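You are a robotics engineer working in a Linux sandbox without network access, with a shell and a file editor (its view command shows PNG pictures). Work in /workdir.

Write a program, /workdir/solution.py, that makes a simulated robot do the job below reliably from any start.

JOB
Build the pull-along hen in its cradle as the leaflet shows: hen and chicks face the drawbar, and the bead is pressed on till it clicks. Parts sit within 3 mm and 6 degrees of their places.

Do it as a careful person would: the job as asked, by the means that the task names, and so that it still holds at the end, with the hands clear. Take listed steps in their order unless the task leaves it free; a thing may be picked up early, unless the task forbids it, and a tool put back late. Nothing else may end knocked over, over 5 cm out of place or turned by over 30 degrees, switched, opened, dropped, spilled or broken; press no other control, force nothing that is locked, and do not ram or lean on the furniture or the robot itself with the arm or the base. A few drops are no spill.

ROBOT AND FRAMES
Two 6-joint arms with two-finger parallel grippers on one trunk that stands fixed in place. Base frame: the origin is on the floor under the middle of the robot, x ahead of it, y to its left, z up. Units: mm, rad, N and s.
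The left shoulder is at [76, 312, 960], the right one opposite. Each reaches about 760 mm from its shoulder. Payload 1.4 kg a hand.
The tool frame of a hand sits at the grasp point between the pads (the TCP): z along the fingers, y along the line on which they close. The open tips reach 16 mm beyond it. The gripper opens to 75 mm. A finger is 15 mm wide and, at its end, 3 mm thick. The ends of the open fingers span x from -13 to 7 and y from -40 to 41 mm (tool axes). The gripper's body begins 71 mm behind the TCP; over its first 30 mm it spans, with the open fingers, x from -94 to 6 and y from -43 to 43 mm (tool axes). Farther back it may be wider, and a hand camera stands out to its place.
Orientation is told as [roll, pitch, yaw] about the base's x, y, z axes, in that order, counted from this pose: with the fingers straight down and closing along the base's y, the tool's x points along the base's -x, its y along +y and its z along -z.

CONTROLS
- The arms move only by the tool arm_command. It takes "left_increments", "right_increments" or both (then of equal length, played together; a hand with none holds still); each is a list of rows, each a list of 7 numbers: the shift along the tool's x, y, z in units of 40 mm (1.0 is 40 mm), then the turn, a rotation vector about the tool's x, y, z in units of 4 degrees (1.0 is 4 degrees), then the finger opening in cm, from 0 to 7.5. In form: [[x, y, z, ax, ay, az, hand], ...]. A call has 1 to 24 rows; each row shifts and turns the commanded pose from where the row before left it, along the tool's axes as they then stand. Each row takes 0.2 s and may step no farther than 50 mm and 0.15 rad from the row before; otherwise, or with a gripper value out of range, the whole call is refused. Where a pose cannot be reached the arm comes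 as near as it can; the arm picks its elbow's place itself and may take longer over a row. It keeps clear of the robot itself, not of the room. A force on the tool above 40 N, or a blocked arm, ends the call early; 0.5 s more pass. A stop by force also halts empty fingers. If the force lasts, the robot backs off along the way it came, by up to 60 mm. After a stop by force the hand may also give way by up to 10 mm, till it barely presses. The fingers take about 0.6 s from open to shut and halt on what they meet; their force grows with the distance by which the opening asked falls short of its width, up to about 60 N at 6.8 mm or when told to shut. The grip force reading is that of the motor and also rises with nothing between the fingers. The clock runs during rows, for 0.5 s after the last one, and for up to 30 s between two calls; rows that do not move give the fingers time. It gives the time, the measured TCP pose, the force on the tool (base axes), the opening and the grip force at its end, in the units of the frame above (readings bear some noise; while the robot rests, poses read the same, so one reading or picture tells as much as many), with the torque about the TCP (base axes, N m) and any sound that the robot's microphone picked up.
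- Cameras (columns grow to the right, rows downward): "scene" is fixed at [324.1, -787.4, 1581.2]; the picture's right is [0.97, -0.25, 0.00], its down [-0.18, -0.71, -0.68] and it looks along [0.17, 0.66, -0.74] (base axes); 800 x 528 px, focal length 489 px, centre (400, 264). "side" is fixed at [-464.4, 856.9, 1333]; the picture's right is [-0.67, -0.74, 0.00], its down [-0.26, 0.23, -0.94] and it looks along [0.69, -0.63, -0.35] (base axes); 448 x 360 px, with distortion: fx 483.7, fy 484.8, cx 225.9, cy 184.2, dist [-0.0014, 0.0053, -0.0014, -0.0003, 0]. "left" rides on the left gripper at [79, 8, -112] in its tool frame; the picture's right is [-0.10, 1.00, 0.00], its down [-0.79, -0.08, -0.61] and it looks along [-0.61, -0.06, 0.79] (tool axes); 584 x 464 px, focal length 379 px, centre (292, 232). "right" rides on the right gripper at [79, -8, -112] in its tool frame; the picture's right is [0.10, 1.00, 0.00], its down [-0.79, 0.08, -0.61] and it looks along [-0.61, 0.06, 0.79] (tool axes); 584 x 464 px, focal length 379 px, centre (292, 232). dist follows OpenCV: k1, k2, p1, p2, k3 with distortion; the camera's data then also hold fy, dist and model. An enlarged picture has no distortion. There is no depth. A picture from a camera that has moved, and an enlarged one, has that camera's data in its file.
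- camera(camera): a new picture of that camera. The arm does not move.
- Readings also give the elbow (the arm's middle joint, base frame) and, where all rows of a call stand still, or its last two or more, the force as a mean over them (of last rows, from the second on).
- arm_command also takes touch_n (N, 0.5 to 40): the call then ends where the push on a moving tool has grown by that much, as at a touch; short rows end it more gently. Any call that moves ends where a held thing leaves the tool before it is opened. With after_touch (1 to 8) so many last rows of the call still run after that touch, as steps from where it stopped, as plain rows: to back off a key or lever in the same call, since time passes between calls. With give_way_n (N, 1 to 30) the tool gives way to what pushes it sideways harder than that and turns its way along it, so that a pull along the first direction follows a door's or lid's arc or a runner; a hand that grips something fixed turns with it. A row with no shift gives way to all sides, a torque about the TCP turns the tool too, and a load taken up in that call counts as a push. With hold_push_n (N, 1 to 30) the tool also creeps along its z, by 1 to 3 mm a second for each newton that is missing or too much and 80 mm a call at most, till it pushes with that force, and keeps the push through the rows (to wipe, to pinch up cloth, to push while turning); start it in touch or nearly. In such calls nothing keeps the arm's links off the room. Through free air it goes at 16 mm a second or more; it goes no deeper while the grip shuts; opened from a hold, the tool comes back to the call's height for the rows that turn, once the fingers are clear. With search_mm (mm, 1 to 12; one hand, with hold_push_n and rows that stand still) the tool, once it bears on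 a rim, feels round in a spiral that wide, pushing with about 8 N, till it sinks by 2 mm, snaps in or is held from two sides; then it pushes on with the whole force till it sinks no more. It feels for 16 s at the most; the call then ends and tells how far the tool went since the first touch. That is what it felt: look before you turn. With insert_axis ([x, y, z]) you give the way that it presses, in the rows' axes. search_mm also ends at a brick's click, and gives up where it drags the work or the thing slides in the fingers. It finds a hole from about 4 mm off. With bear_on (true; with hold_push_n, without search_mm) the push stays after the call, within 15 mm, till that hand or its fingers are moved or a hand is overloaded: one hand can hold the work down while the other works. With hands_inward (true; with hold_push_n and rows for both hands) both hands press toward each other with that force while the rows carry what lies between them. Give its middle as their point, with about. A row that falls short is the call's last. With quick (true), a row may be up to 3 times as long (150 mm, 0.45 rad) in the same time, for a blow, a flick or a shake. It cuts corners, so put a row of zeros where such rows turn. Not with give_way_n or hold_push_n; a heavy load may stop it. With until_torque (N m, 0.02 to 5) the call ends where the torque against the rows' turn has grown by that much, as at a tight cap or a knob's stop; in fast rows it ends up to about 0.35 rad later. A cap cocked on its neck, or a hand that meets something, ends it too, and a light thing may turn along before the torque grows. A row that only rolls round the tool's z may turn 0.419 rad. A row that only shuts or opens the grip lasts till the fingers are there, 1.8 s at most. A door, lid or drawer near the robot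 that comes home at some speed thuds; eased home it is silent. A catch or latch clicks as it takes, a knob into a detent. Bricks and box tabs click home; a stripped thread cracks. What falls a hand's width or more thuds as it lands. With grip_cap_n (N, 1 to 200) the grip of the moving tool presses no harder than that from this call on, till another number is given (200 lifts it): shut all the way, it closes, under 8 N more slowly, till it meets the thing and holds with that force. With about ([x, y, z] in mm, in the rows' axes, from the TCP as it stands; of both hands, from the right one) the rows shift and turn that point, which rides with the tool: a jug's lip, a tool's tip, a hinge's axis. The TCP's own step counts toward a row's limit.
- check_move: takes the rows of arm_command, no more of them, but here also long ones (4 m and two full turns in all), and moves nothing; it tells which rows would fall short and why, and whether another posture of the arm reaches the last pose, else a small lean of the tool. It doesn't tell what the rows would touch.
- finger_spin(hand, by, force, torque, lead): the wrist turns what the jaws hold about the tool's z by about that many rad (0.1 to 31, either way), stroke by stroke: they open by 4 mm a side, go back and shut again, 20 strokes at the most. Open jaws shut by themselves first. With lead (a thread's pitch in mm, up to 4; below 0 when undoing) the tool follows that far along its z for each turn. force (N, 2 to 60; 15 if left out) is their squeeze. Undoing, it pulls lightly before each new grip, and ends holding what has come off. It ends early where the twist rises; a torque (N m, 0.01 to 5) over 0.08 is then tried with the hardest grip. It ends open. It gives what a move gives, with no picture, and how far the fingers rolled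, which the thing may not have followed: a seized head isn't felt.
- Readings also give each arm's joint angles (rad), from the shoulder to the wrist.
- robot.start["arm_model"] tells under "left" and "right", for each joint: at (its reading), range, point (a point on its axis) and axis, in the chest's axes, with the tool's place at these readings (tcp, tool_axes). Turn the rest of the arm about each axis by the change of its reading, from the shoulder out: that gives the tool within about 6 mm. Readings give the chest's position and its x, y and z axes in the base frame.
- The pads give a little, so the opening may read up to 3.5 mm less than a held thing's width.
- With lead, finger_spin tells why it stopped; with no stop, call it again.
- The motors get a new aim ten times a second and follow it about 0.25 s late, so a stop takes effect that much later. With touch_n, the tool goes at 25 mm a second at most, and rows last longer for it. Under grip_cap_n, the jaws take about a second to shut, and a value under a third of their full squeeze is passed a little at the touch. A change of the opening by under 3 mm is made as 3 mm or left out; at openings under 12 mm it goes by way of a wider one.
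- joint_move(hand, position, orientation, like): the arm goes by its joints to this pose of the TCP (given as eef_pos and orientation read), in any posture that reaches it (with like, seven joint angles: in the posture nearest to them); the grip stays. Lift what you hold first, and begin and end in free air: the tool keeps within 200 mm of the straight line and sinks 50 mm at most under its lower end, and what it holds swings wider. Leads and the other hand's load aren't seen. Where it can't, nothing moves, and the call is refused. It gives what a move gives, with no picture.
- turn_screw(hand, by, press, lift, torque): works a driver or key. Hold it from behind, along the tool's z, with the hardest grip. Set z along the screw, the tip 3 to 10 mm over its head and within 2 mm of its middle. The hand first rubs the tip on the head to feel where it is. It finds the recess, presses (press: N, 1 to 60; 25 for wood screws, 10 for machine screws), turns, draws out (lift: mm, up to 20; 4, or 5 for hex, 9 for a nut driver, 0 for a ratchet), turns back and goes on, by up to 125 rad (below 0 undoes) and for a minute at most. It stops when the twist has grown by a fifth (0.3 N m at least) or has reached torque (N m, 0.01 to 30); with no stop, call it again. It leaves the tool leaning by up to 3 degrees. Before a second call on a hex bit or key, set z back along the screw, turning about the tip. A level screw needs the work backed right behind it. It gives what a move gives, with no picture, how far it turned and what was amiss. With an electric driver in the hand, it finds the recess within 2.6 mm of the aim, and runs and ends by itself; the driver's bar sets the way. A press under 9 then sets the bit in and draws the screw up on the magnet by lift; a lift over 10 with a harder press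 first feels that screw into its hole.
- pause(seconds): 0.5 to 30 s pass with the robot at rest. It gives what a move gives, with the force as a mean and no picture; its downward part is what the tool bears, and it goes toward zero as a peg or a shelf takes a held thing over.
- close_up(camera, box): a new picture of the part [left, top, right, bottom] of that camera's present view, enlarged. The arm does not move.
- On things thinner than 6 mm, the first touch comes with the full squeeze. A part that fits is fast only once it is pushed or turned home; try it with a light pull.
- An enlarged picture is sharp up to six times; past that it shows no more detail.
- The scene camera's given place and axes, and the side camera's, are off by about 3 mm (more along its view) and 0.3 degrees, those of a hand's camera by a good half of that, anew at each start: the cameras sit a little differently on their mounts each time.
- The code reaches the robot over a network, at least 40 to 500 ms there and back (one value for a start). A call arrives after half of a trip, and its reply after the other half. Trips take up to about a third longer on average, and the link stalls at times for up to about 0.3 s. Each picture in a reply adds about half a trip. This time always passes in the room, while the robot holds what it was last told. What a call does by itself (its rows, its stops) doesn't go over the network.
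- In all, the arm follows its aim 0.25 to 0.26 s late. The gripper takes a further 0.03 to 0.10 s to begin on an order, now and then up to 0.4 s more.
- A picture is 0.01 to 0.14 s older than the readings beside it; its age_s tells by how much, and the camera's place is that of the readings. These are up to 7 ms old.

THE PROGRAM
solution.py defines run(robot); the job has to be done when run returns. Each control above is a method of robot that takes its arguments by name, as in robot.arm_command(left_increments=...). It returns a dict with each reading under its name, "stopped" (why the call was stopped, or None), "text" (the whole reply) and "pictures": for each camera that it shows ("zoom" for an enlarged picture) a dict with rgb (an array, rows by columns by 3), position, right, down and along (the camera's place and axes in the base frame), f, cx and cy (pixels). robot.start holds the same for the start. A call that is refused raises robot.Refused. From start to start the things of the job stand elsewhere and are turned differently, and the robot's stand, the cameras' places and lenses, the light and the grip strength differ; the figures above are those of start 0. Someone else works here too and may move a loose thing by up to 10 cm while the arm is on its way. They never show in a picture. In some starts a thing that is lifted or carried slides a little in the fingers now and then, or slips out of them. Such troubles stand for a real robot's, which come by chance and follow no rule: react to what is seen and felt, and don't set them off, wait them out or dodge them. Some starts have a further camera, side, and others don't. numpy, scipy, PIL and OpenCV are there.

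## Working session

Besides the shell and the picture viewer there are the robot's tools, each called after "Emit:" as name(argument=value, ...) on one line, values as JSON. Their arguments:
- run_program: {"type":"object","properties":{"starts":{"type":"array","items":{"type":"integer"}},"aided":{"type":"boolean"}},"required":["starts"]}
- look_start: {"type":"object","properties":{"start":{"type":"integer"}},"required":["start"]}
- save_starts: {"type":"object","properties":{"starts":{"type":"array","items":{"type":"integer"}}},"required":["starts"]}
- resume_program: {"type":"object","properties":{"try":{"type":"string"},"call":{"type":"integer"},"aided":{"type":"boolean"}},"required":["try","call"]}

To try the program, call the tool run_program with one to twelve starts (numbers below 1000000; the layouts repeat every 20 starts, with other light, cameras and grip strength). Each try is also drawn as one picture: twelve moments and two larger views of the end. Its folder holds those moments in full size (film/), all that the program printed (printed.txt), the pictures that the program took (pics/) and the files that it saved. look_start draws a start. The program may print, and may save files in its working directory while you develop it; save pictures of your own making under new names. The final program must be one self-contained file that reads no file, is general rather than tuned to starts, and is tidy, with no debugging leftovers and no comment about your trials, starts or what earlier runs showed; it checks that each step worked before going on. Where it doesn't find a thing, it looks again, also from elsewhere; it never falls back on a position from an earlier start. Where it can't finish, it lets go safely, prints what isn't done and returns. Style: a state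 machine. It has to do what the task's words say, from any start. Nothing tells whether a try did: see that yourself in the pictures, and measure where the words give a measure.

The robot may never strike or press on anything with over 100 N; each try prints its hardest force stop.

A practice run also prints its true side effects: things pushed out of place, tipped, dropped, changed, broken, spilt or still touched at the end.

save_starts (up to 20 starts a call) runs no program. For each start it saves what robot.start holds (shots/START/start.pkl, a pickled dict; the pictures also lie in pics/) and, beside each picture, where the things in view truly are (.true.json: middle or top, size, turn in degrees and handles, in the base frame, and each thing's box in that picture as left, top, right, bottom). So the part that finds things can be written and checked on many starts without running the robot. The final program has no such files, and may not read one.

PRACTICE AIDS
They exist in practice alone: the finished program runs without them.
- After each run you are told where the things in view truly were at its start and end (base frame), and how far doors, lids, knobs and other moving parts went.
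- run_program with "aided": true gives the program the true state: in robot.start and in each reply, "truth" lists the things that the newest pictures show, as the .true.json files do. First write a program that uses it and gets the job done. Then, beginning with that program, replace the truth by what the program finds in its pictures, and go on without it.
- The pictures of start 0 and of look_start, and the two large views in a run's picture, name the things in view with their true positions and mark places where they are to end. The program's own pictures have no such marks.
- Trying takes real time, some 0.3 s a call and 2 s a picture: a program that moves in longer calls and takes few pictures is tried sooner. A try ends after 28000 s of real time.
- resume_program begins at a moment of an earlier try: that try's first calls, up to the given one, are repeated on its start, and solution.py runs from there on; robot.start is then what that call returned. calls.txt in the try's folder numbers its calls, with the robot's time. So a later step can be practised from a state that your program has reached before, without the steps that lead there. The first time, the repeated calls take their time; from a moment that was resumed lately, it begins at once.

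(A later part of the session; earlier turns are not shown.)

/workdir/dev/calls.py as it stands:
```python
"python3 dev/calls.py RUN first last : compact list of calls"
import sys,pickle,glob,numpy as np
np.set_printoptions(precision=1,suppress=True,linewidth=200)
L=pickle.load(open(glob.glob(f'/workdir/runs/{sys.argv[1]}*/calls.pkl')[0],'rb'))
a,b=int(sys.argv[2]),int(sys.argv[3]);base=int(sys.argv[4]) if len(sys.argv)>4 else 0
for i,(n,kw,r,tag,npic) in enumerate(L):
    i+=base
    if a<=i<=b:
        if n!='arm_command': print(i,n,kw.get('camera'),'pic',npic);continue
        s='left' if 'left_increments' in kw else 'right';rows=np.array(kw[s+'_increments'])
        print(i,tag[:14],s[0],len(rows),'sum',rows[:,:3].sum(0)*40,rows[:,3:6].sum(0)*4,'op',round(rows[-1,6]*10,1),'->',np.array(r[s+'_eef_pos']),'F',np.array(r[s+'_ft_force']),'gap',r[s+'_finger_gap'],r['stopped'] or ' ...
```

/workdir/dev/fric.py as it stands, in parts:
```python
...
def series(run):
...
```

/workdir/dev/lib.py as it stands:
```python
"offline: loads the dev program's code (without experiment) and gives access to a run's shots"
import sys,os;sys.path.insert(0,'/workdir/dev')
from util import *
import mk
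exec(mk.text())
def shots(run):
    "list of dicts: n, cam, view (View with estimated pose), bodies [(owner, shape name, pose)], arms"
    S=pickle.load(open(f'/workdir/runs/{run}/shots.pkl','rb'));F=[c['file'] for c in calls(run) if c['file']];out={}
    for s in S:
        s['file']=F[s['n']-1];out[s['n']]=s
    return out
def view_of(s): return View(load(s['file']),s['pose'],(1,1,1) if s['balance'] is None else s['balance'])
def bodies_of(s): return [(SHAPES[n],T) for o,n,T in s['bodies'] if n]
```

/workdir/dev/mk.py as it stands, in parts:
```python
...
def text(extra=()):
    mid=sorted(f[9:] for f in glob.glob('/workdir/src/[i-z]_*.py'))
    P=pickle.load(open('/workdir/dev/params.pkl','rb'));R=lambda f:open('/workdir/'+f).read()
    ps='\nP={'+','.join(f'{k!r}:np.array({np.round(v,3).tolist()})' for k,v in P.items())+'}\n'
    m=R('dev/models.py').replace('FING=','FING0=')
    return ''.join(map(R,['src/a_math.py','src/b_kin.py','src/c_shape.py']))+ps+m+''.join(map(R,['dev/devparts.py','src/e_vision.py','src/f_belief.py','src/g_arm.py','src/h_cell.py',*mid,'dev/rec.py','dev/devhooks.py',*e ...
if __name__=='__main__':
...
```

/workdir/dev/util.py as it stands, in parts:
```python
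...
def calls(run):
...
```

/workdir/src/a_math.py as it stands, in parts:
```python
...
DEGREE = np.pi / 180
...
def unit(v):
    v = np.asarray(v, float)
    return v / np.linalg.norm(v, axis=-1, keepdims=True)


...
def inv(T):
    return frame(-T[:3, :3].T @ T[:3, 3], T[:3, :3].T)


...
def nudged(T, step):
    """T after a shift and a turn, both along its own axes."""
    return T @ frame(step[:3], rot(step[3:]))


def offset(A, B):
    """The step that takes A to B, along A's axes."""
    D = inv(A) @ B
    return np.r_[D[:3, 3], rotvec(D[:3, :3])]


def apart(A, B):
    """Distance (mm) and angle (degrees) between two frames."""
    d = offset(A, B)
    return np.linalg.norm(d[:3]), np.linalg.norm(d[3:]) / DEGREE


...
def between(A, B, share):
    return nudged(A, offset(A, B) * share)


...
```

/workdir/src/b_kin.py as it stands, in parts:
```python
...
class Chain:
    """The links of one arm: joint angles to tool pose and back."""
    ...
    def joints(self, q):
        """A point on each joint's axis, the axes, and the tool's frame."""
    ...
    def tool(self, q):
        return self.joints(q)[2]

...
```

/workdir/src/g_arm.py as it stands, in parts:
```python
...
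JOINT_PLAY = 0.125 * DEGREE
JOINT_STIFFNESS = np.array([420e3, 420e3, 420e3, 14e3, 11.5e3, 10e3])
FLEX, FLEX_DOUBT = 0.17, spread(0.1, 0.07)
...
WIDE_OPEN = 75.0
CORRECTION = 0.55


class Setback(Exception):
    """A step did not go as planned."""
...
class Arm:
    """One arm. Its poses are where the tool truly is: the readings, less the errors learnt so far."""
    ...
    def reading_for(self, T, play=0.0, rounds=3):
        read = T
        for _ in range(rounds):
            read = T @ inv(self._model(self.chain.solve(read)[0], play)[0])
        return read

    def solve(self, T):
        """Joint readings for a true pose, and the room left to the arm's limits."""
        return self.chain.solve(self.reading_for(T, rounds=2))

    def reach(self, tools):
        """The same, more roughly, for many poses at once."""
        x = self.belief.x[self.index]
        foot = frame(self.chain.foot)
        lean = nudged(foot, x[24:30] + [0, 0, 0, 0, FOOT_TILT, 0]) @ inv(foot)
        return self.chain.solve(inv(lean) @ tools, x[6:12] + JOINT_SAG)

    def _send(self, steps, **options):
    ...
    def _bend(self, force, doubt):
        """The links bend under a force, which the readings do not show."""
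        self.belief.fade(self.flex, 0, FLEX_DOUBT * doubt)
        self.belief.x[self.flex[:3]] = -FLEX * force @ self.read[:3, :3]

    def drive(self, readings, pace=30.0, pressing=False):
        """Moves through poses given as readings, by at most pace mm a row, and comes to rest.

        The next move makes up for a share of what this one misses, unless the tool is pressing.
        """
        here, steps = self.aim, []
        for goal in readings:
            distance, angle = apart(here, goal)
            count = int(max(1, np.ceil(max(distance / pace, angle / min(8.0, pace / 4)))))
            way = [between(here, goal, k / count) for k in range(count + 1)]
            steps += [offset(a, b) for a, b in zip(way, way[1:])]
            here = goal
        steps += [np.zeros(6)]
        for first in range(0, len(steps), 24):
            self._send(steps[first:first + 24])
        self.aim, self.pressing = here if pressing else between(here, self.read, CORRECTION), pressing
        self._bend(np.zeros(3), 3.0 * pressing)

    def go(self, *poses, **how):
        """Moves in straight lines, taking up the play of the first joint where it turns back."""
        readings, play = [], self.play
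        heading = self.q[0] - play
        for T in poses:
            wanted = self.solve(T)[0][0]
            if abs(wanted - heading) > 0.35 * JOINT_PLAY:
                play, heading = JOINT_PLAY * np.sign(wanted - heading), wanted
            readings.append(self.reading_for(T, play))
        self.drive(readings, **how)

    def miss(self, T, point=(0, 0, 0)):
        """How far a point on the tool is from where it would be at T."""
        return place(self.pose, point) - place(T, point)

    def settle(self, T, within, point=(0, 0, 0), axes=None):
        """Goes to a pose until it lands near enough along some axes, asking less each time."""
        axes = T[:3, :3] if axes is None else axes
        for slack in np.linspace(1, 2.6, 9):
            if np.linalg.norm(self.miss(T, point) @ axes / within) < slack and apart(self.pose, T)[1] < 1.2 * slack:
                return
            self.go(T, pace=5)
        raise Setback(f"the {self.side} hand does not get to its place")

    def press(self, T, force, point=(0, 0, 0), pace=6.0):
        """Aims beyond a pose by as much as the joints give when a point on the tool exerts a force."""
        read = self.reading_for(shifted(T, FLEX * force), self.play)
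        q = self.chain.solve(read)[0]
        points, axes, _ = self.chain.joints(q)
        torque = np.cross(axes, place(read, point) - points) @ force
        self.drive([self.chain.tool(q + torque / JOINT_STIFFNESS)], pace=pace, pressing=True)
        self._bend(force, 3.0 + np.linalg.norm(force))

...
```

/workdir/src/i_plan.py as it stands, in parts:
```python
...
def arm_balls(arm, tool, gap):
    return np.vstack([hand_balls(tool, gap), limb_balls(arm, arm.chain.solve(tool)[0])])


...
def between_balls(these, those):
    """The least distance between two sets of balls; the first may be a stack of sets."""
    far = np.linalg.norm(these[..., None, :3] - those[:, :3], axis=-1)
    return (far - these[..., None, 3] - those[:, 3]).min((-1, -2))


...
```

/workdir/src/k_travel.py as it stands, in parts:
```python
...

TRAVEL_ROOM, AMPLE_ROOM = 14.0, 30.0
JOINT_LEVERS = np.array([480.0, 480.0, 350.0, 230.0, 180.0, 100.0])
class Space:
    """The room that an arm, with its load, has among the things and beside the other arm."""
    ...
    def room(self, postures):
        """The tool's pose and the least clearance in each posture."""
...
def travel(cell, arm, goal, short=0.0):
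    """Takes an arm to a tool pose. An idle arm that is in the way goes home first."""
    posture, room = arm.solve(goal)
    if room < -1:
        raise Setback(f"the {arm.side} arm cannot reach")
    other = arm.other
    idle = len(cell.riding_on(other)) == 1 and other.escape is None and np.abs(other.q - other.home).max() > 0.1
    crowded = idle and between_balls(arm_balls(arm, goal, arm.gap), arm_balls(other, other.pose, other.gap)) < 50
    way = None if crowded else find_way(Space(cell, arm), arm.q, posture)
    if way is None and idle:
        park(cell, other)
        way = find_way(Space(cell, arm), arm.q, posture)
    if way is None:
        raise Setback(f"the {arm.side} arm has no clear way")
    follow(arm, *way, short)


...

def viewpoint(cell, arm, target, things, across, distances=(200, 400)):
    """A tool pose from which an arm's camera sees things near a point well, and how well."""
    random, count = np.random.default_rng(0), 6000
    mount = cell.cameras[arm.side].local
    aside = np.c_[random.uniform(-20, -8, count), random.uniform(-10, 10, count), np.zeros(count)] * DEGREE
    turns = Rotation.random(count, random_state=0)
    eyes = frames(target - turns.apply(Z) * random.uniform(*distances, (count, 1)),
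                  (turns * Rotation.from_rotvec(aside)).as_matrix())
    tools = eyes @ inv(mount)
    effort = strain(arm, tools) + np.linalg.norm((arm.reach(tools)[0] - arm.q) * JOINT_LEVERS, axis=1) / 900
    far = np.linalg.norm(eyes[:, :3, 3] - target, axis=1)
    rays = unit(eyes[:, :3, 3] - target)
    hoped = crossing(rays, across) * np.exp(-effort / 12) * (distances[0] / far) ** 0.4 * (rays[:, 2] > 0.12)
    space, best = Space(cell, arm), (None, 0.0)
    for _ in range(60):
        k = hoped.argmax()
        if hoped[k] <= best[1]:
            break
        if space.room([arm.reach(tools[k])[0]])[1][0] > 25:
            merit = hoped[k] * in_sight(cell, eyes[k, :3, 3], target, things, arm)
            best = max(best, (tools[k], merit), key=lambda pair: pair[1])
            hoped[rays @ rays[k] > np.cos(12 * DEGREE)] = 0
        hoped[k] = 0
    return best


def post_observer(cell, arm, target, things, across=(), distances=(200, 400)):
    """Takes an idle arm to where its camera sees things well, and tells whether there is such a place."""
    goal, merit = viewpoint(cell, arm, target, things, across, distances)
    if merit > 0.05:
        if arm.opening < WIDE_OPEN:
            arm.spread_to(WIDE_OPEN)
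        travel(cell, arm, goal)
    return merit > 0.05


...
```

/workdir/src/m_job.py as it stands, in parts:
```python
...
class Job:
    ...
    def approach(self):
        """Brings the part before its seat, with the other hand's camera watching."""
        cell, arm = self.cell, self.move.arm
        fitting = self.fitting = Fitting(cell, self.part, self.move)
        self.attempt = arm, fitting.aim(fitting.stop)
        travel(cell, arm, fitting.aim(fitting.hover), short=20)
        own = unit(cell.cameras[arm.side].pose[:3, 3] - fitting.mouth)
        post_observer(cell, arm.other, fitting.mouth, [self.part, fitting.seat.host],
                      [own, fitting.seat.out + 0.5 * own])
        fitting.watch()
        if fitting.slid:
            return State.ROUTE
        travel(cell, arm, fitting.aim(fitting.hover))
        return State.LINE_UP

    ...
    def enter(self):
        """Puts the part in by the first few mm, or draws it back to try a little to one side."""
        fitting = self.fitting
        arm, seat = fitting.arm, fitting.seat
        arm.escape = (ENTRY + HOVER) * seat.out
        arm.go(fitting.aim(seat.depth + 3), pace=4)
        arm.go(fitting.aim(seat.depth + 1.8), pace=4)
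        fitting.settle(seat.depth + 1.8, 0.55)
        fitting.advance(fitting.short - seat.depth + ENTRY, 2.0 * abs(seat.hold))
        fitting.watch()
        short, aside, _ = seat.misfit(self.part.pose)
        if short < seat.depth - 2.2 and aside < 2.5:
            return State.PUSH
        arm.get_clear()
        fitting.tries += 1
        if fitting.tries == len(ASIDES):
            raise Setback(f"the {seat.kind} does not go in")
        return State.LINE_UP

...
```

View /tmp/a.png

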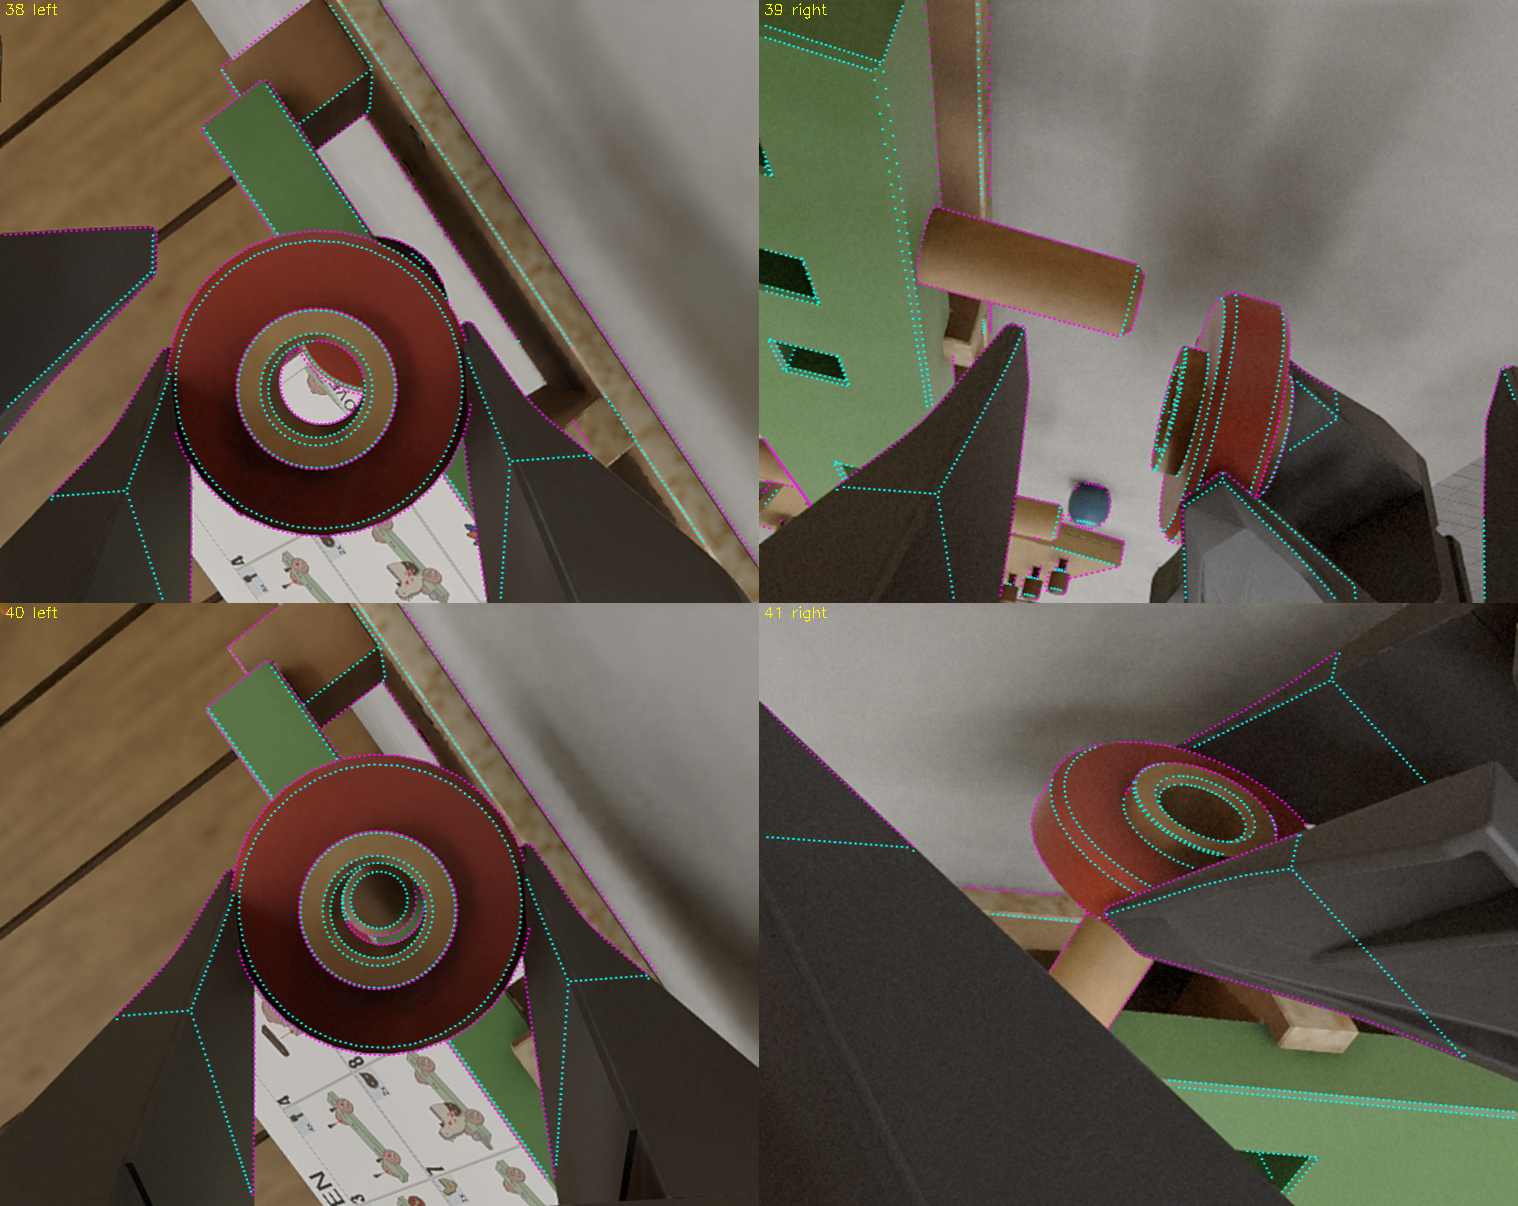

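```bash
cd /workdir/dev && cat > fric4.py <<'E'
from fric import *
np.set_printoptions(precision=2,suppress=True,linewidth=200)
ch=Chain('left',np.array([60.,300,960]));rng=np.random.default_rng(0)
def jac(q):
    pts,ax,T=ch.joints(q);return np.r_[np.cross(ax,T[:3,3]-pts).T,ax.T]
class Plant:
    def __init__(s,J,band,sig,rho): s.Ji=np.linalg.inv(J);s.band=band;s.sig=np.r_[[sig]*3,[.14*DEGREE]*3];s.rho=rho;s.n=rng.normal(size=6);s.c=np.zeros(6);s.q=np.zeros(6)
    def move(s,d,rows=1):
        for k in range(2*rows):
            s.c=s.c+d/(2*rows);s.n=s.rho*s.n+np.sqrt(1-s.rho**2)*rng.normal(size=6);a=s.c+s.Ji@(s.n*s.sig);s.q=np.clip(s.q,a-s.band,a+s.band)
        return s.q
# identify: replay run 022 commands through the plant, compare statistics
S=series('022_start3')['left'][1:];Js=[jac(s['q']) for s in S]
from scipy.ndimage import uniform_filter1d as uf
hp=lambda x:x-uf(x,21,axis=0)
def stats(lead):
    L=hp(lead);o=[]
    for j in range(6):
        d=np.array([np.sign(s['qc'][-2,j]-s['qc'][-3,j]) for s in S]);o.append((L[:,j].std(),(L[:,j]*d).mean(),np.corrcoef(L[1:,j],L[:-1,j])[0,1]))
    return np.array(o).T
print('real\n',stats(np.degrees([s['qc'][-1]-s['q'] for s in S])))
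B=np.radians([.06,.3,.2,.38,.3,.27])
for sig,rho in((.9,.75),):
    out=[]
    for rep in range(5):
        P=Plant(Js[0],B,sig,rho);lead=[]
        for s,J in zip(S,Js):
            P.Ji=np.linalg.inv(J)
            for d in np.diff(s['qc'],axis=0)[:-1]: P.move(d)
            lead.append(P.c-P.q)
        out.append(stats(np.degrees(lead)))
    print(sig,rho,'\n',np.mean(out,0))
def trial(J,g,ff,soft):
    P=Plant(J,B,.9,.75);Ji=P.Ji;aim=rng.normal(size=6)*.1*DEGREE;lag=np.zeros(6);axis=unit(rng.normal(size=3)) if rng.random()<.3 else Z
    def go(x,rows):
        nonlocal aim,lag
        t=Ji@np.r_[x,0,0,0];q0=P.q;new=ff*B*np.clip((t-q0)/(soft*B),-1,1)
        P.move(t+new-aim,rows);aim=t+new
        lag=ff*np.clip(aim-P.q,-B,B) if ff else 0
        aim=aim+g*(P.q+(np.clip(new,-B,B) if ff else 0)-aim)
        return J[:3]@P.q-x
    P.move(Ji@np.r_[rng.normal(size=3)*10,0,0,0],3);aim=aim+P.c
    go(8*axis,3);go(5*axis,1);go(3*axis,1);lat=lambda m:np.linalg.norm(np.cross(m,axis))
    for k in range(9):
        m=go(1.8*axis,1)
        if lat(m)<.55*(1+.2*k): break
    return k+1,lat(m),lat(go(-.5*axis,1)),lat(go(-3*axis,1))
for g,ff,soft in((1,0,1),(.75,0,1),(.55,0,1),(.35,0,1),(.5,.7,1),(.3,.7,1),(.15,.7,1),(.3,1,1),(.3,1,.5),(.3,.7,.3),(.15,1,1),(.3,1,2)):
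    R=np.array([trial(Js[i],g,ff,soft) for i in(20,120,220,320) for _ in range(150)]);print(g,ff,soft,'calls',R[:,0].mean().round(2),'rms',np.sqrt((R[:,1:]**2).mean(0)),'P(>1.5)',(R[:,2]>1.5).mean().round(2))
E
python3 fric4.py
```

```text
real
 [[0.09 0.23 0.34 0.35 0.19 0.18]
 [0.02 0.13 0.09 0.15 0.06 0.08]
 [0.4  0.47 0.39 0.51 0.63 0.59]]
0.9 0.75 
 [[0.12 0.28 0.45 0.41 0.19 0.18]
 [0.02 0.13 0.08 0.16 0.07 0.08]
 [0.26 0.37 0.26 0.33 0.45 0.43]]
1 0 1 calls 4.11 rms [0.81 1.78 1.51] P(>1.5) 0.37
0.75 0 1 calls 4.04 rms [0.78 1.53 1.45] P(>1.5) 0.31
0.55 0 1 calls 4.37 rms [0.76 1.56 1.56] P(>1.5) 0.34
0.35 0 1 calls 4.13 rms [0.84 1.4  1.52] P(>1.5) 0.26
0.5 0.7 1 calls 3.62 rms [0.63 1.25 1.26] P(>1.5) 0.22
0.3 0.7 1 calls 3.68 rms [0.66 1.15 1.25] P(>1.5) 0.18
0.15 0.7 1 calls 3.74 rms [0.64 1.2  1.28] P(>1.5) 0.19
0.3 1 1 calls 3.38 rms [0.59 1.21 1.23] P(>1.5) 0.19
0.3 1 0.5 calls 3.26 rms [0.64 1.2  1.22] P(>1.5) 0.21
0.3 0.7 0.3 calls 3.42 rms [0.64 1.21 1.24] P(>1.5) 0.21
0.15 1 1 calls 3.63 rms [0.67 1.21 1.29] P(>1.5) 0.2
0.3 1 2 calls 3.57 rms [0.64 1.27 1.24] P(>1.5) 0.22
```

```bash
cd /workdir
python3 - <<'E'
def sub(f,a,b,n=1):
    s=open(f).read();assert s.count(a)>=1,(f,a);open(f,'w').write(s.replace(a,b))
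g='src/g_arm.py'
s=open(g).read();a=s.index("    def drive(");b=s.index("    def miss(")
s=s[:a]+'''    def drive(self, readings, pace=30.0, pressing=False):
        """Moves through poses given as readings, by at most pace mm a row, and comes to rest.

        Each joint is led by its friction. The next move makes up for a share of what this one
        misses, unless the tool is pressing.
        """
        postures = self.chain.solve(np.array(readings))[0]
        leads = np.diff(postures, axis=0, prepend=[self.q]).clip(-JOINT_FRICTION, JOINT_FRICTION)
        here, steps = self.aim, []
        for goal in map(self.chain.tool, postures + leads):
            distance, angle = apart(here, goal)
            count = int(max(1, np.ceil(max(distance / pace, angle / min(8.0, pace / 4 + 0.5)))))
            way = [between(here, goal, k / count) for k in range(count + 1)]
            steps += [offset(a, b) for a, b in zip(way, way[1:])]
            here = goal
        share = 0.0 if pressing else np.interp(apart(self.aim, here)[0], (10, 100), (0.35, 0.7))
        steps += [np.zeros(6)]
        for first in range(0, len(steps), 24):
            self._send(steps[first:first + 24])
        self.aim = nudged(here, share * offset(self.chain.tool(postures[-1]), self.read))
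        self.pressing = pressing
        self._bend(np.zeros(3), 3.0 * pressing)

    def go(self, *poses, **how):
        """Moves in straight lines, taking up the play of the first joint."""
        headings = np.diff([self.q[0] - self.play] + [self.solve(T)[0][0] for T in poses])
        plays = np.clip(2 * headings, -JOINT_PLAY, JOINT_PLAY)
        self.drive([self.reading_for(T, play) for T, play in zip(poses, plays)], **how)

'''+s[b:]
a=s.index("    def settle(");b=s.index("    def press(")
s=s[:a]+'''    def settle(self, T, within, point=(0, 0, 0), axes=None):
        """Goes to a pose until it lands near enough along some axes, asking less each time."""
        axes = T[:3, :3] if axes is None else axes
        for slack in np.linspace(1, 3.5, 10):
            if np.linalg.norm(self.miss(T, point) @ axes / within) < slack and apart(self.pose, T)[1] < 1.2 * slack:
                return
            self.go(T, pace=5)
        raise Setback(f"the {self.side} hand does not get to its place")

'''+s[b:]
s=s.replace("CORRECTION = 0.55\n","").replace("JOINT_STIFFNESS =","JOINT_FRICTION = np.array([0.05, 0.27, 0.18, 0.34, 0.27, 0.25]) * DEGREE\nJOINT_STIFFNESS =")
open(g,'w').write(s)
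k='src/k_travel.py'
sub(k,"def viewpoint(cell, arm, target, things, across, distances=(200, 400)):\n    \"\"\"A tool pose from which an arm's camera sees things near a point well, and how well.\"\"\"",
"def viewpoint(cell, arm, target, things, across, distances, work):\n    \"\"\"A tool pose, clear of the other tool's poses, from which things near a point show well; and how well.\"\"\"")
sub(k,"    space, best = Space(cell, arm), (None, 0.0)\n","    other = np.vstack([arm_balls(arm.other, T, arm.other.gap) for T in (arm.other.pose, *work)])\n    space, best = Space(cell, arm), (None, 0.0)\n")
sub(k,"        if space.room([arm.reach(tools[k])[0]])[1][0] > 25:\n","        if (between_balls(arm_balls(arm, tools[k], WIDE_OPEN), other) > ELBOW_ROOM + 5\n                and space.room([arm.reach(tools[k])[0]])[1][0] > 25):\n")
sub(k,"for _ in range(60):","for _ in range(90):")
sub(k,"other.pose, other.gap)) < 50","other.pose, other.gap)) < ELBOW_ROOM")
sub(k,"TRAVEL_ROOM, AMPLE_ROOM = 14.0, 30.0","TRAVEL_ROOM, AMPLE_ROOM, ELBOW_ROOM = 14.0, 30.0, 45.0")
sub(k,"things, across=(), distances=(200, 400)):","things, across=(), distances=(200, 400), work=()):")
sub(k,"viewpoint(cell, arm, target, things, across, distances)\n","viewpoint(cell, arm, target, things, across, distances, work)\n")
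m='src/m_job.py'
sub(m,"[own, fitting.seat.out + 0.5 * own])","[own, fitting.seat.out + 0.5 * own], work=[fitting.aim(fitting.hover), fitting.aim(fitting.stop)])")
sub(m,"""        arm.go(fitting.aim(seat.depth + 3), pace=4)
        arm.go(fitting.aim(seat.depth + 1.8), pace=4)
        fitting.settle(seat.depth + 1.8, 0.55)
""","""        arm.go(fitting.aim(seat.depth + 2.5), pace=4)
        fitting.settle(seat.depth + 2.5, 0.65)
""")
E
grep -n "viewpoint(" src/*.py dev/base.py; dev/b full
```

```text
src/k_travel.py:134:def viewpoint(cell, arm, target, things, across, distances, work):
src/k_travel.py:164:    goal, merit = viewpoint(cell, arm, target, things, across, distances, work)
dev/base.py:38:def viewpoint(*a):
```

Emit:
run_program(starts=[3], aided=true)

```text
start 3: the program ran to its end; ended at 697 s after 495 calls; force stops 0; side effects: none; picture: runs/024_start3/film.png
truly, at the start (base frame, mm): red wheel middle [578.0, 312.0, 773.0], turned -109.0 degrees; walnut linchpin middle [515.0, 360.0, 763.0], turned -109.0 degrees; red wheel middle [547.0, 224.0, 773.0], turned -109.0 degrees; walnut linchpin middle [499.0, 315.0, 763.0], turned -109.0 degrees; red wheel middle [644.0, 290.0, 773.0], turned -109.0 degrees; walnut linchpin middle [484.0, 270.0, 763.0], turned -109.0 degrees; red wheel middle [613.0, 201.0, 773.0], turned -109.0 degrees; walnut linchpin middle [468.0, 224.0, 763.0], turned -109.0 degrees; walnut drawbar middle [371.0, 292.0, 745.0], turned -59.0 degrees; wooden hen middle [683.0, -490.0, 816.0], turned -105.0 degrees; walnut wing middle [539.0, -449.0, 764.0], turned -105.0 degrees; walnut wing middle [520.0, -523.0, 764.0], turned -105.0 degrees; red comb middle [555.0, -385.0, 768.0], turned -105.0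 degrees; teal tail feather middle [629.0, -399.0, 786.0], turned -105.0 degrees; orange tail feather middle [611.0, -469.0, 784.0], turned -105.0 degrees; blue tail feather middle [592.0, -541.0, 776.0], turned -105.0 degrees
truly, at the end (base frame, mm): red wheel middle [510.0, -208.0, 785.0], turned -90.0 degrees; walnut linchpin middle [489.0, -208.0, 790.0], turned -125.0 degrees; red wheel middle [591.0, 9.0, 785.0], turned -90.0 degrees; walnut linchpin middle [488.0, 8.0, 792.0], turned -112.0 degrees; red wheel middle [509.0, 8.0, 785.0], turned -90.0 degrees; walnut linchpin middle [612.0, 8.0, 796.0], turned -102.0 degrees; red wheel middle [592.0, -207.0, 785.0], turned -90.0 degrees; walnut linchpin middle [612.0, -208.0, 790.0], turned -160.0 degrees; walnut drawbar middle [549.0, 74.0, 802.0], turned -90.0 degrees; wooden hen middle [683.0, -490.0, 816.0], turned -105.0 degrees; walnut wing middle [539.0, -449.0, 764.0], turned -105.0 degrees; walnut wing middle [520.0, -523.0, 764.0], turned -105.0 degrees; red comb middle [555.0, -385.0, 768.0], turned -105.0 degrees; teal tail feather middle [629.0, -399.0, 786.0], turned -105.0 degrees; orange tail feather middle [611.0, -469.0, 784.0], turned -105.0 degrees; blue tail feather middle [592.0, -541.0, 776.0], turned -105.0 degrees
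```

```bash
cd /workdir && dev/l 024 | grep -v -E "advance|watch" | cut -c1-200
```

```text
 found [('cradle', [555.6, -98.6, 796.6], np.float64(0.1)), ('tray1', [582.5, 313.9, 739.9], np.float64(-18.7)), ('tray2', [689.0, -488.0, 740], np.float64(-14.4)), ('bar', [385.5, 276.9, 740.1], np.f
CHECKPOINT 18 rear right wheel
 -> rear right wheel left cost 10.5 grip w 56.0 dir [0.4 -0.1 -0.8]
 in hand [3.0 0 1.8 0.1 0.3 0] gap 53.4 width 56.0
 -> rear right wheel left cost 12.6 put rear left wheel PERCH [0 0 0 -36. 0 0]
 judge rear left wheel True [0.2 0.2 -0.6 -0.6 0 0]
CHECKPOINT 54 rear right wheel
 -> rear right wheel right cost 3.3 grip w 56.0 dir [0.5 0 -0.8]
 in hand [0.1 0 1.4 -0.5 -0.4 0.8] gap 53.7 width 56.0
 -> rear right wheel right cost 1.8 put rear right wheel [0 0 0 0 0 0]
 judge rear right wheel True [-0.1 0.2 -0.4 0.3 -0.3 1.4]
CHECKPOINT 98 rear left wheel
 -> rear left wheel left cost 2.5 grip w 56.0 dir [0.8 -0.2 -0.5]
 in hand [-0.3 0 0 0 0.2 0] gap 53.5 width 56.0
 -> rear left wheel left cost 1.3 put rear left wheel [0 0 0 -60 0 0]
 judge rear left wheel True [0.2 0 -0.2 -0.1 0.1 0]
CHECKPOINT 141 front right wheel
 -> front right wheel left cost 9.5 grip w 56.0 dir [0.6 -0.2 -0.7]
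 in hand [-1.2 0 -0.7 0 0.2 0] gap 53.0 width 56.0
 -> front right wheel left cost 4.2 put front right wheel [0 0 0 0 0 0]
 judge front right wheel True [0.1 0 -0.7 -0.2 -0.3 0]
CHECKPOINT 183 front left wheel
 -> front left wheel left cost 1.4 grip w 56.0 dir [0.6 -0.2 -0.7]
 in hand [-1.5 0 0.2 0.2 0.2 0] gap 53.4 width 56.0
 -> front left wheel left cost 0.7 put front left wheel [0 0 0 0 0 0]
 judge front left wheel True [0 0 -0.6 -0.5 -0.1 -0.1]
CHECKPOINT 222 rear right linchpin
 -> rear right linchpin right cost 6.8 grip w 13.0 dir [0.4 0.6 -0.6]
 in hand [1.3 -0.1 0.7 -0.3 -0.5 0.3] gap 11.8 width 13.0
 -> rear right linchpin right cost 6.3 put rear right linchpin [0 0 8. 0 0 -72.]
 bear left 26.0 miss [-3.8 4.7 -2.8] z 793.7 dir [0.2 -0.1 -0.9]
 judge rear right linchpin False [0 0 9. 0 -0.3 0]
 bear right 8.0 miss [-2.9 -2.6 -2.7] z 814.7 dir [0.4 0 -0.8]
 bear right 12.0 miss [-3.1 -3.1 -4.2] z 808.4 dir [0.4 0 -0.8]
 bear right 17.0 miss [-3.4 -3.6 -0.3] z 806.0 dir [0.4 0 -0.8]
 bear right 22.0 miss [-6.5 -3.7 -1.] z 803.0 dir [0.4 0 -0.8]
 judge rear right linchpin True [0 -0.4 -1.0 2.0 -0.1 0]
CHECKPOINT 287 rear left linchpin
 -> rear left linchpin left cost 3.1 grip w 13.0 dir [0.8 0 -0.5]
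 in hand [0.6 0 0.3 0 -0.2 -0.2] gap 11.8 width 13.0
 -> rear left linchpin left cost 1.6 put rear left linchpin [0 0 0 0 0 -36.]
 bear right 26.0 miss [-6.0 -1.3 -1.0] z 795.6 dir [0.3 0.1 -0.9]
 judge rear left linchpin True [-0.5 0 -1.1 -0.4 0 0]
CHECKPOINT 348 front right linchpin
 -> front right linchpin left cost 6.1 grip w 13.0 dir [0.7 0 -0.7]
 in hand [-0.2 0 -0.1 0.1 0.2 -0.2] gap 11.5 width 13.0
 -> front right linchpin left cost 5.0 put front right linchpin [0 0 6. 0 0 -12.]
 bear right 26.0 miss [-1.8 -0.7 -0.6] z 796.0 dir [0.1 0 -0.9]
 judge front right linchpin None [0 0 3.7 0 0 0]
CHECKPOINT 405 front left linchpin
 -> front left linchpin left cost 1.9 grip w 13.0 dir [0.4 0 -0.8]
 in hand [-1.1 0.1 -0.8 0.4 -0.7 -0.3] gap 11.6 width 13.0
 -> front left linchpin left cost 0.6 put front left linchpin [0 0 0 0 0 -24.]
 bear right 26.0 miss [-4.8 0.7 -2.7] z 793.9 dir [0.1 0 -0.9]
 judge front left linchpin True [0 0 0.2 0 -0.8 0]
CHECKPOINT 452 drawbar
 -> drawbar left cost 4.4 grip w 25.2 dir [0.1 -0.3 -0.9]
 in hand [0 0 0.6 -0.2 -0.3 0] gap 24.1 width 25.2
 -> drawbar left cost 0.8 put drawbar [0 0 0 0 0 0]
 judge drawbar True [-0.5 -0.2 0.5 0.5 -0.1 0]
CHECKPOINT 495 bead
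CHOOSE: there is no way to bring the bead
Not done: bead, hen, right wing, left wing, blue feather, orange feather, teal feather, comb, first chick, second chick, third chick
```

```bash
cd /workdir && cat dev/fake.py | head -50; cat src/h_cell.py
```

```text
"offline dry run: perfect robot, no pictures"
from lib import *
exec(open('/workdir/dev/base.py').read());DEV['ck']=0
class Fake:
    class Refused(Exception): pass
    def __init__(s,st):
        s.start=pickle.load(open(f'/workdir/shots/{st}/start.pkl','rb'));s.G=TRAYS[tuple(truth(st)['walnut drawbar'][0]['centre'][:2])]
        s.r={k:v for k,v in s.start.items() if k!='pictures'};s.r['stopped']=None;s.r['text']='';s.rows=0;s.calls=0
    def arm_command(s,**k):
        s.calls+=1
        for h in('left','right'):
            rows=k.get(h+'_increments')
            if not rows: continue
            T=frame(s.r[h+'_eef_pos'],Rotation.from_euler('xyz',s.r[h+'_orientation']).as_matrix()@HAND_DOWN)
            for r in rows:
                d=np.array(r[:6])*ROW_UNITS;assert np.linalg.norm(d[:3])<=50 and np.linalg.norm(d[3:])<=.15;T=nudged(T,d);s.rows+=1
            s.r[h+'_eef_pos']=T[:3,3];s.r[h+'_orientation']=Rotation.from_matrix(T[:3,:3]@HAND_DOWN).as_euler('xyz')
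            if rows[-1][6]>0: s.r[h+'_finger_gap']=rows[-1][6]*10
            elif k.get('grip_cap_n')==200: s.r[h+'_finger_gap']=0
            elif 'grip_cap_n' in k: s.r[h+'_finger_gap']=(JOB.move.width or 41)-1.7
        return dict(s.r)
Cell.look=lambda s,n,nodes,*z:[True]*len(nodes)
def fpress(self,T,force,point=(0,0,0),pace=6): self.go(T,pressing=True);self.heard+='snap' if JOB.fitting and JOB.fitting.short<.5 else ''
Arm.press=fpress
def survey(self):
    G=self.cell.robot.robot.G;T=dict(cradle=frame([550.2,-100.1,796.7]),tray1=np.array(G[0]),tray2=np.array(G[1]),bar=np.array(G[2]),bead=frame([*G[3],740]))
    for t in self.cell.things:
        if t.parent is None: t.put(None,T[t.kind],STILL);t.found=True
    Cell.snap=lambda *a:None
    list(overviews(self.cell));return State.CHOOSE
Job.survey=survey
def skip(job,name):
    survey(job)
    for s in job.seats:
        if s.name==name: return
        p=next(p for p in job.cell.things if p.kind==s.kind and p.seat not in job.seats);p.unseat();s.receive(p,SEATED);s.done=True
FROM=os.environ.get('FROM');DEV['until']=os.environ.get('UNTIL');DEV['stop']=int(os.environ.get('STOP',0))
for st in sys.argv[1:]:
    f=Fake(int(st));JOB=Job(Recorder(f));t=time.time()
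    if FROM: skip(JOB,FROM)
    JOB.run(State.CHOOSE if FROM else State.SURVEY);print('START',st,'rows',f.rows,'calls',f.calls,'cpu',round(time.time()-t),'setbacks',sum(JOB.setbacks.values()),flush=True)


# ---------------------------------------------------------------- the cell

TABLE, WINDOW = 740.0, 65.0
TABLE_GREY = np.array([165.0, 161.0, 156.0])
FEWEST_EDGES, SURE = 15, 0.55
PICTURE_FLOOR = spread(0.12, 0.05)
STILL, SHIFTED = spread(0.3, 0.2), spread(3, 6)
FIXTURES = ("cradle", "chassis", "tray1", "tray2")


def on_table(mm, degrees):
    """The spread of something that can only slide and turn on its base."""
    return spread([mm, mm, 0.03 * min(mm, 10)], [0.02, 0.02, degrees])


PINCH_POINT = frame([0, 0, 8])
SLID = spread([4, 0.6, 4], [3, 10, 3])


class Thing(Node):
    """A part or a fixture, with its shape. A held part's doubts are given along the hand's axes."""

    def __init__(self, belief, kind, parent, base, sigma):
        super().__init__(belief, parent, base, sigma)
        self.kind, self.shape = kind, SHAPES[kind]
        self.found, self.play = True, sigma
        self.seat = self.origin = None

    @property
    def holder(self):
        return self.parent if isinstance(self.parent, Arm) else None

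    @property
    def known(self):
        return all(thing.found for thing in lineage(self))

    @property
    def wander(self):
        """How far it may go when something disturbs it."""
        if self.holder:
            return SLID
        if self.kind == "chassis":
            return spread(1.5, [0.5, 5, 0.4])
        return SHIFTED if self.parent or self.kind not in FIXTURES else on_table(12, 4)

    def _doubt(self, sigma):
        axes = twists(inv(self.base) @ PINCH_POINT) if self.holder else np.eye(6)
        return axes * sigma ** 2 @ axes.T

    def put(self, parent, base, sigma):
        self.parent, self.base, self.play = parent, base, sigma
        self.belief.fade(self.index, 0, self._doubt(sigma))

    def loosen(self, sigma):
        if not isinstance(self.parent, Thing):
            self.base, self.belief.x[self.index] = self.local, 0
        self.belief.fade(self.index, 1, self._doubt(sigma))

    def jostle(self):
        """It may have moved within the play that it has on its host, and so may they on theirs."""
        for thing in lineage(self)[1:]:
            self.belief.fade(thing.index, 0.7, 0.7 * thing.play)

    def unseat(self):
        if self.seat:
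            self.seat.part, self.seat, self.origin = None, None, self.seat


class Camera(Node):
    def __init__(self, belief, name, picture, arm=None):
        if arm is None:
            super().__init__(belief, None, camera_pose(picture), spread([3, 3, 6], 0.4))
        else:
            super().__init__(belief, arm, inv(arm.read) @ camera_pose(picture), spread(2, 0.3))
        self.name, self.balance = name, None
        self.lens = View(picture)

    def covers(self, point):
        seen = place(inv(self.pose), point)
        return seen[2] > 40 and self.lens.inside(self.lens.pixels(seen), 10)

    def view(self, picture):
        if self.balance is None:
            self.balance = white_balance(View(picture, self.pose))
        return View(picture, self.pose, (1, 1, 1) if self.balance is None else self.balance)


def white_balance(view):
    """Gains that make the table grey, or None if too little of it is seen."""
    spots = np.array([(x, y, TABLE) for x in range(350, 760, 10) for y in range(-600, 450, 10)])
    pixels = view.project(spots)
    pixels = pixels[view.inside(pixels)]
    if len(pixels) < 200:
        return None
    colours = view.sample(pixels[:, None])[:, 0]
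    colours = colours[(np.linalg.norm(hues(colours)[:, :2], axis=1) < 0.28)
                      & (colours.mean(1) > 0.6 * np.percentile(colours.mean(1), 80))]
    if len(colours) < 100:
        return None
    grey = np.median(colours, 0)
    return TABLE_GREY / grey


class Cell:
    """The robot, the things on the table, and what is known of them."""

    def __init__(self, robot):
        self.robot, self.belief = robot, Belief()
        self.arms = {side: Arm(robot, self.belief, side) for side in ("left", "right")}
        self.arms["left"].other, self.arms["right"].other = self.arms["right"], self.arms["left"]
        self.cameras = {name: Camera(self.belief, name, picture, self.arms.get(name))
                        for name, picture in robot.start["pictures"].items()}
        self.things, self.chassis = [], None

    def add(self, kind, parent, base, sigma):
        self.things.append(Thing(self.belief, kind, parent, base, sigma))
        return self.things[-1]

    def riding_on(self, node):
        """A thing and all that it carries."""
        return [node] + [t for child in self.things if child.parent is node for t in self.riding_on(child)]

    def obstacles(self, without=(), extra=()):
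        return Obstacles([(t.shape, t.pose) for t in self.things if t.known and t not in without] + [*extra])

    def bodies(self, camera=None):
        """Everything that a camera can see, by its owner."""
        owned = [(thing, thing.shape, thing.pose) for thing in self.things if thing.known]
        for arm in self.arms.values():
            owned += [(arm, shape, pose) for shape, pose in arm_bodies(arm)
                      if shape is not LENS or camera is None or camera.parent is not arm]
        return [owner for owner, _, _ in owned], [(shape, pose) for _, shape, pose in owned]

    def snap(self, name, target=None, window=WINDOW):
        """A new picture; enlarged to so many mm around a point, if one is given."""
        camera = self.cameras[name]
        if target is None:
            return camera, camera.view(self.robot.camera(camera=name)["pictures"][name])
        lens, point = camera.lens, place(inv(camera.pose), target)
        size = np.array([lens.width, lens.height])
        half = size / 2 * np.clip(2 * window * lens.f / max(point[2], 1) / lens.height, 1 / 6, 1)
        middle = np.clip(lens.pixels(point), half, size - half)
        box = [int(round(v)) for v in (*(middle - half), *(middle + half))]
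        return camera, camera.view(self.robot.close_up(camera=name, box=box)["pictures"]["zoom"])

    def fit(self, shot, node, slack=STILL, blind=False):
        """Looks for a node, with what it carries, near where it should be; if blind, within slack only."""
        camera, view = shot
        view.pose = camera.pose
        owners, bodies = self.bodies(camera)
        group = self.riding_on(node) if isinstance(node, Thing) else [node]
        movers, leaders = ([i for i, owner in enumerate(owners) if owner in some] for some in (group, [node]))
        doubt = np.diag(slack ** 2) + (0 if blind else 1.5 * doubt_between(node, camera, node.pose))
        return Fit(view, bodies, movers, node.pose, doubt, None if blind else leaders)

    def learn(self, shot, node):
        fit = self.fit(shot, node)
        if fit.expected >= FEWEST_EDGES and fit.sureness > SURE:
            self.belief.learn(relative_rows(node, shot[0], fit.start), fit.information, fit.pull, PICTURE_FLOOR)
        return fit

    def measure(self, shots, node):
        """Fits a node in pictures of the same moment, and learns from them.

        It counts as having moved only if that fits them clearly better.
        Tells whether it was found, or None if too little of it would show.
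        """
        belief, base = self.belief, getattr(node, "base", None)
        before, outcomes = (belief.x, belief.P), []
        for first in [None, *range(len(shots))]:
            belief.x, belief.P, node.base = before[0].copy(), before[1].copy(), base
            if first is not None:
                node.loosen(node.wander)
            fits = [self.learn(shot, node) for shot in shots[first:] + shots[:first or 0]]
            fits = [fit for fit in fits if fit.expected >= FEWEST_EDGES]
            merit = np.mean([min(fit.support, fit.sureness) for fit in fits] or [0])
            found = any(fit.sureness > SURE for fit in fits) if fits else None
            outcomes.append((merit - 0.17 * (first is not None), found, belief.x, belief.P, node.base))
            if first is None and (merit > 0.72 or not fits or not isinstance(node, Thing)):
                break
        if max(outcome[0] for outcome in outcomes) < 0.5:
            outcomes = outcomes[:1]
        _, found, belief.x, belief.P, node.base = max(outcomes, key=lambda outcome: outcome[0])
        return found

    def look(self, names, nodes, *zoom):
        shots = [self.snap(name, *zoom) for name in names if not zoom or self.cameras[name].covers(zoom[0])]
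        return [self.measure(shots, node) for node in nodes]


def lineage(thing):
    """A thing and those it rides on, from the bottom up."""
    return (lineage(thing.parent) if isinstance(thing.parent, Thing) else []) + [thing]


def stack(thing):
    """The same without the cradle, which stays where it is."""
    return [member for member in lineage(thing) if member.kind != "cradle"]
```

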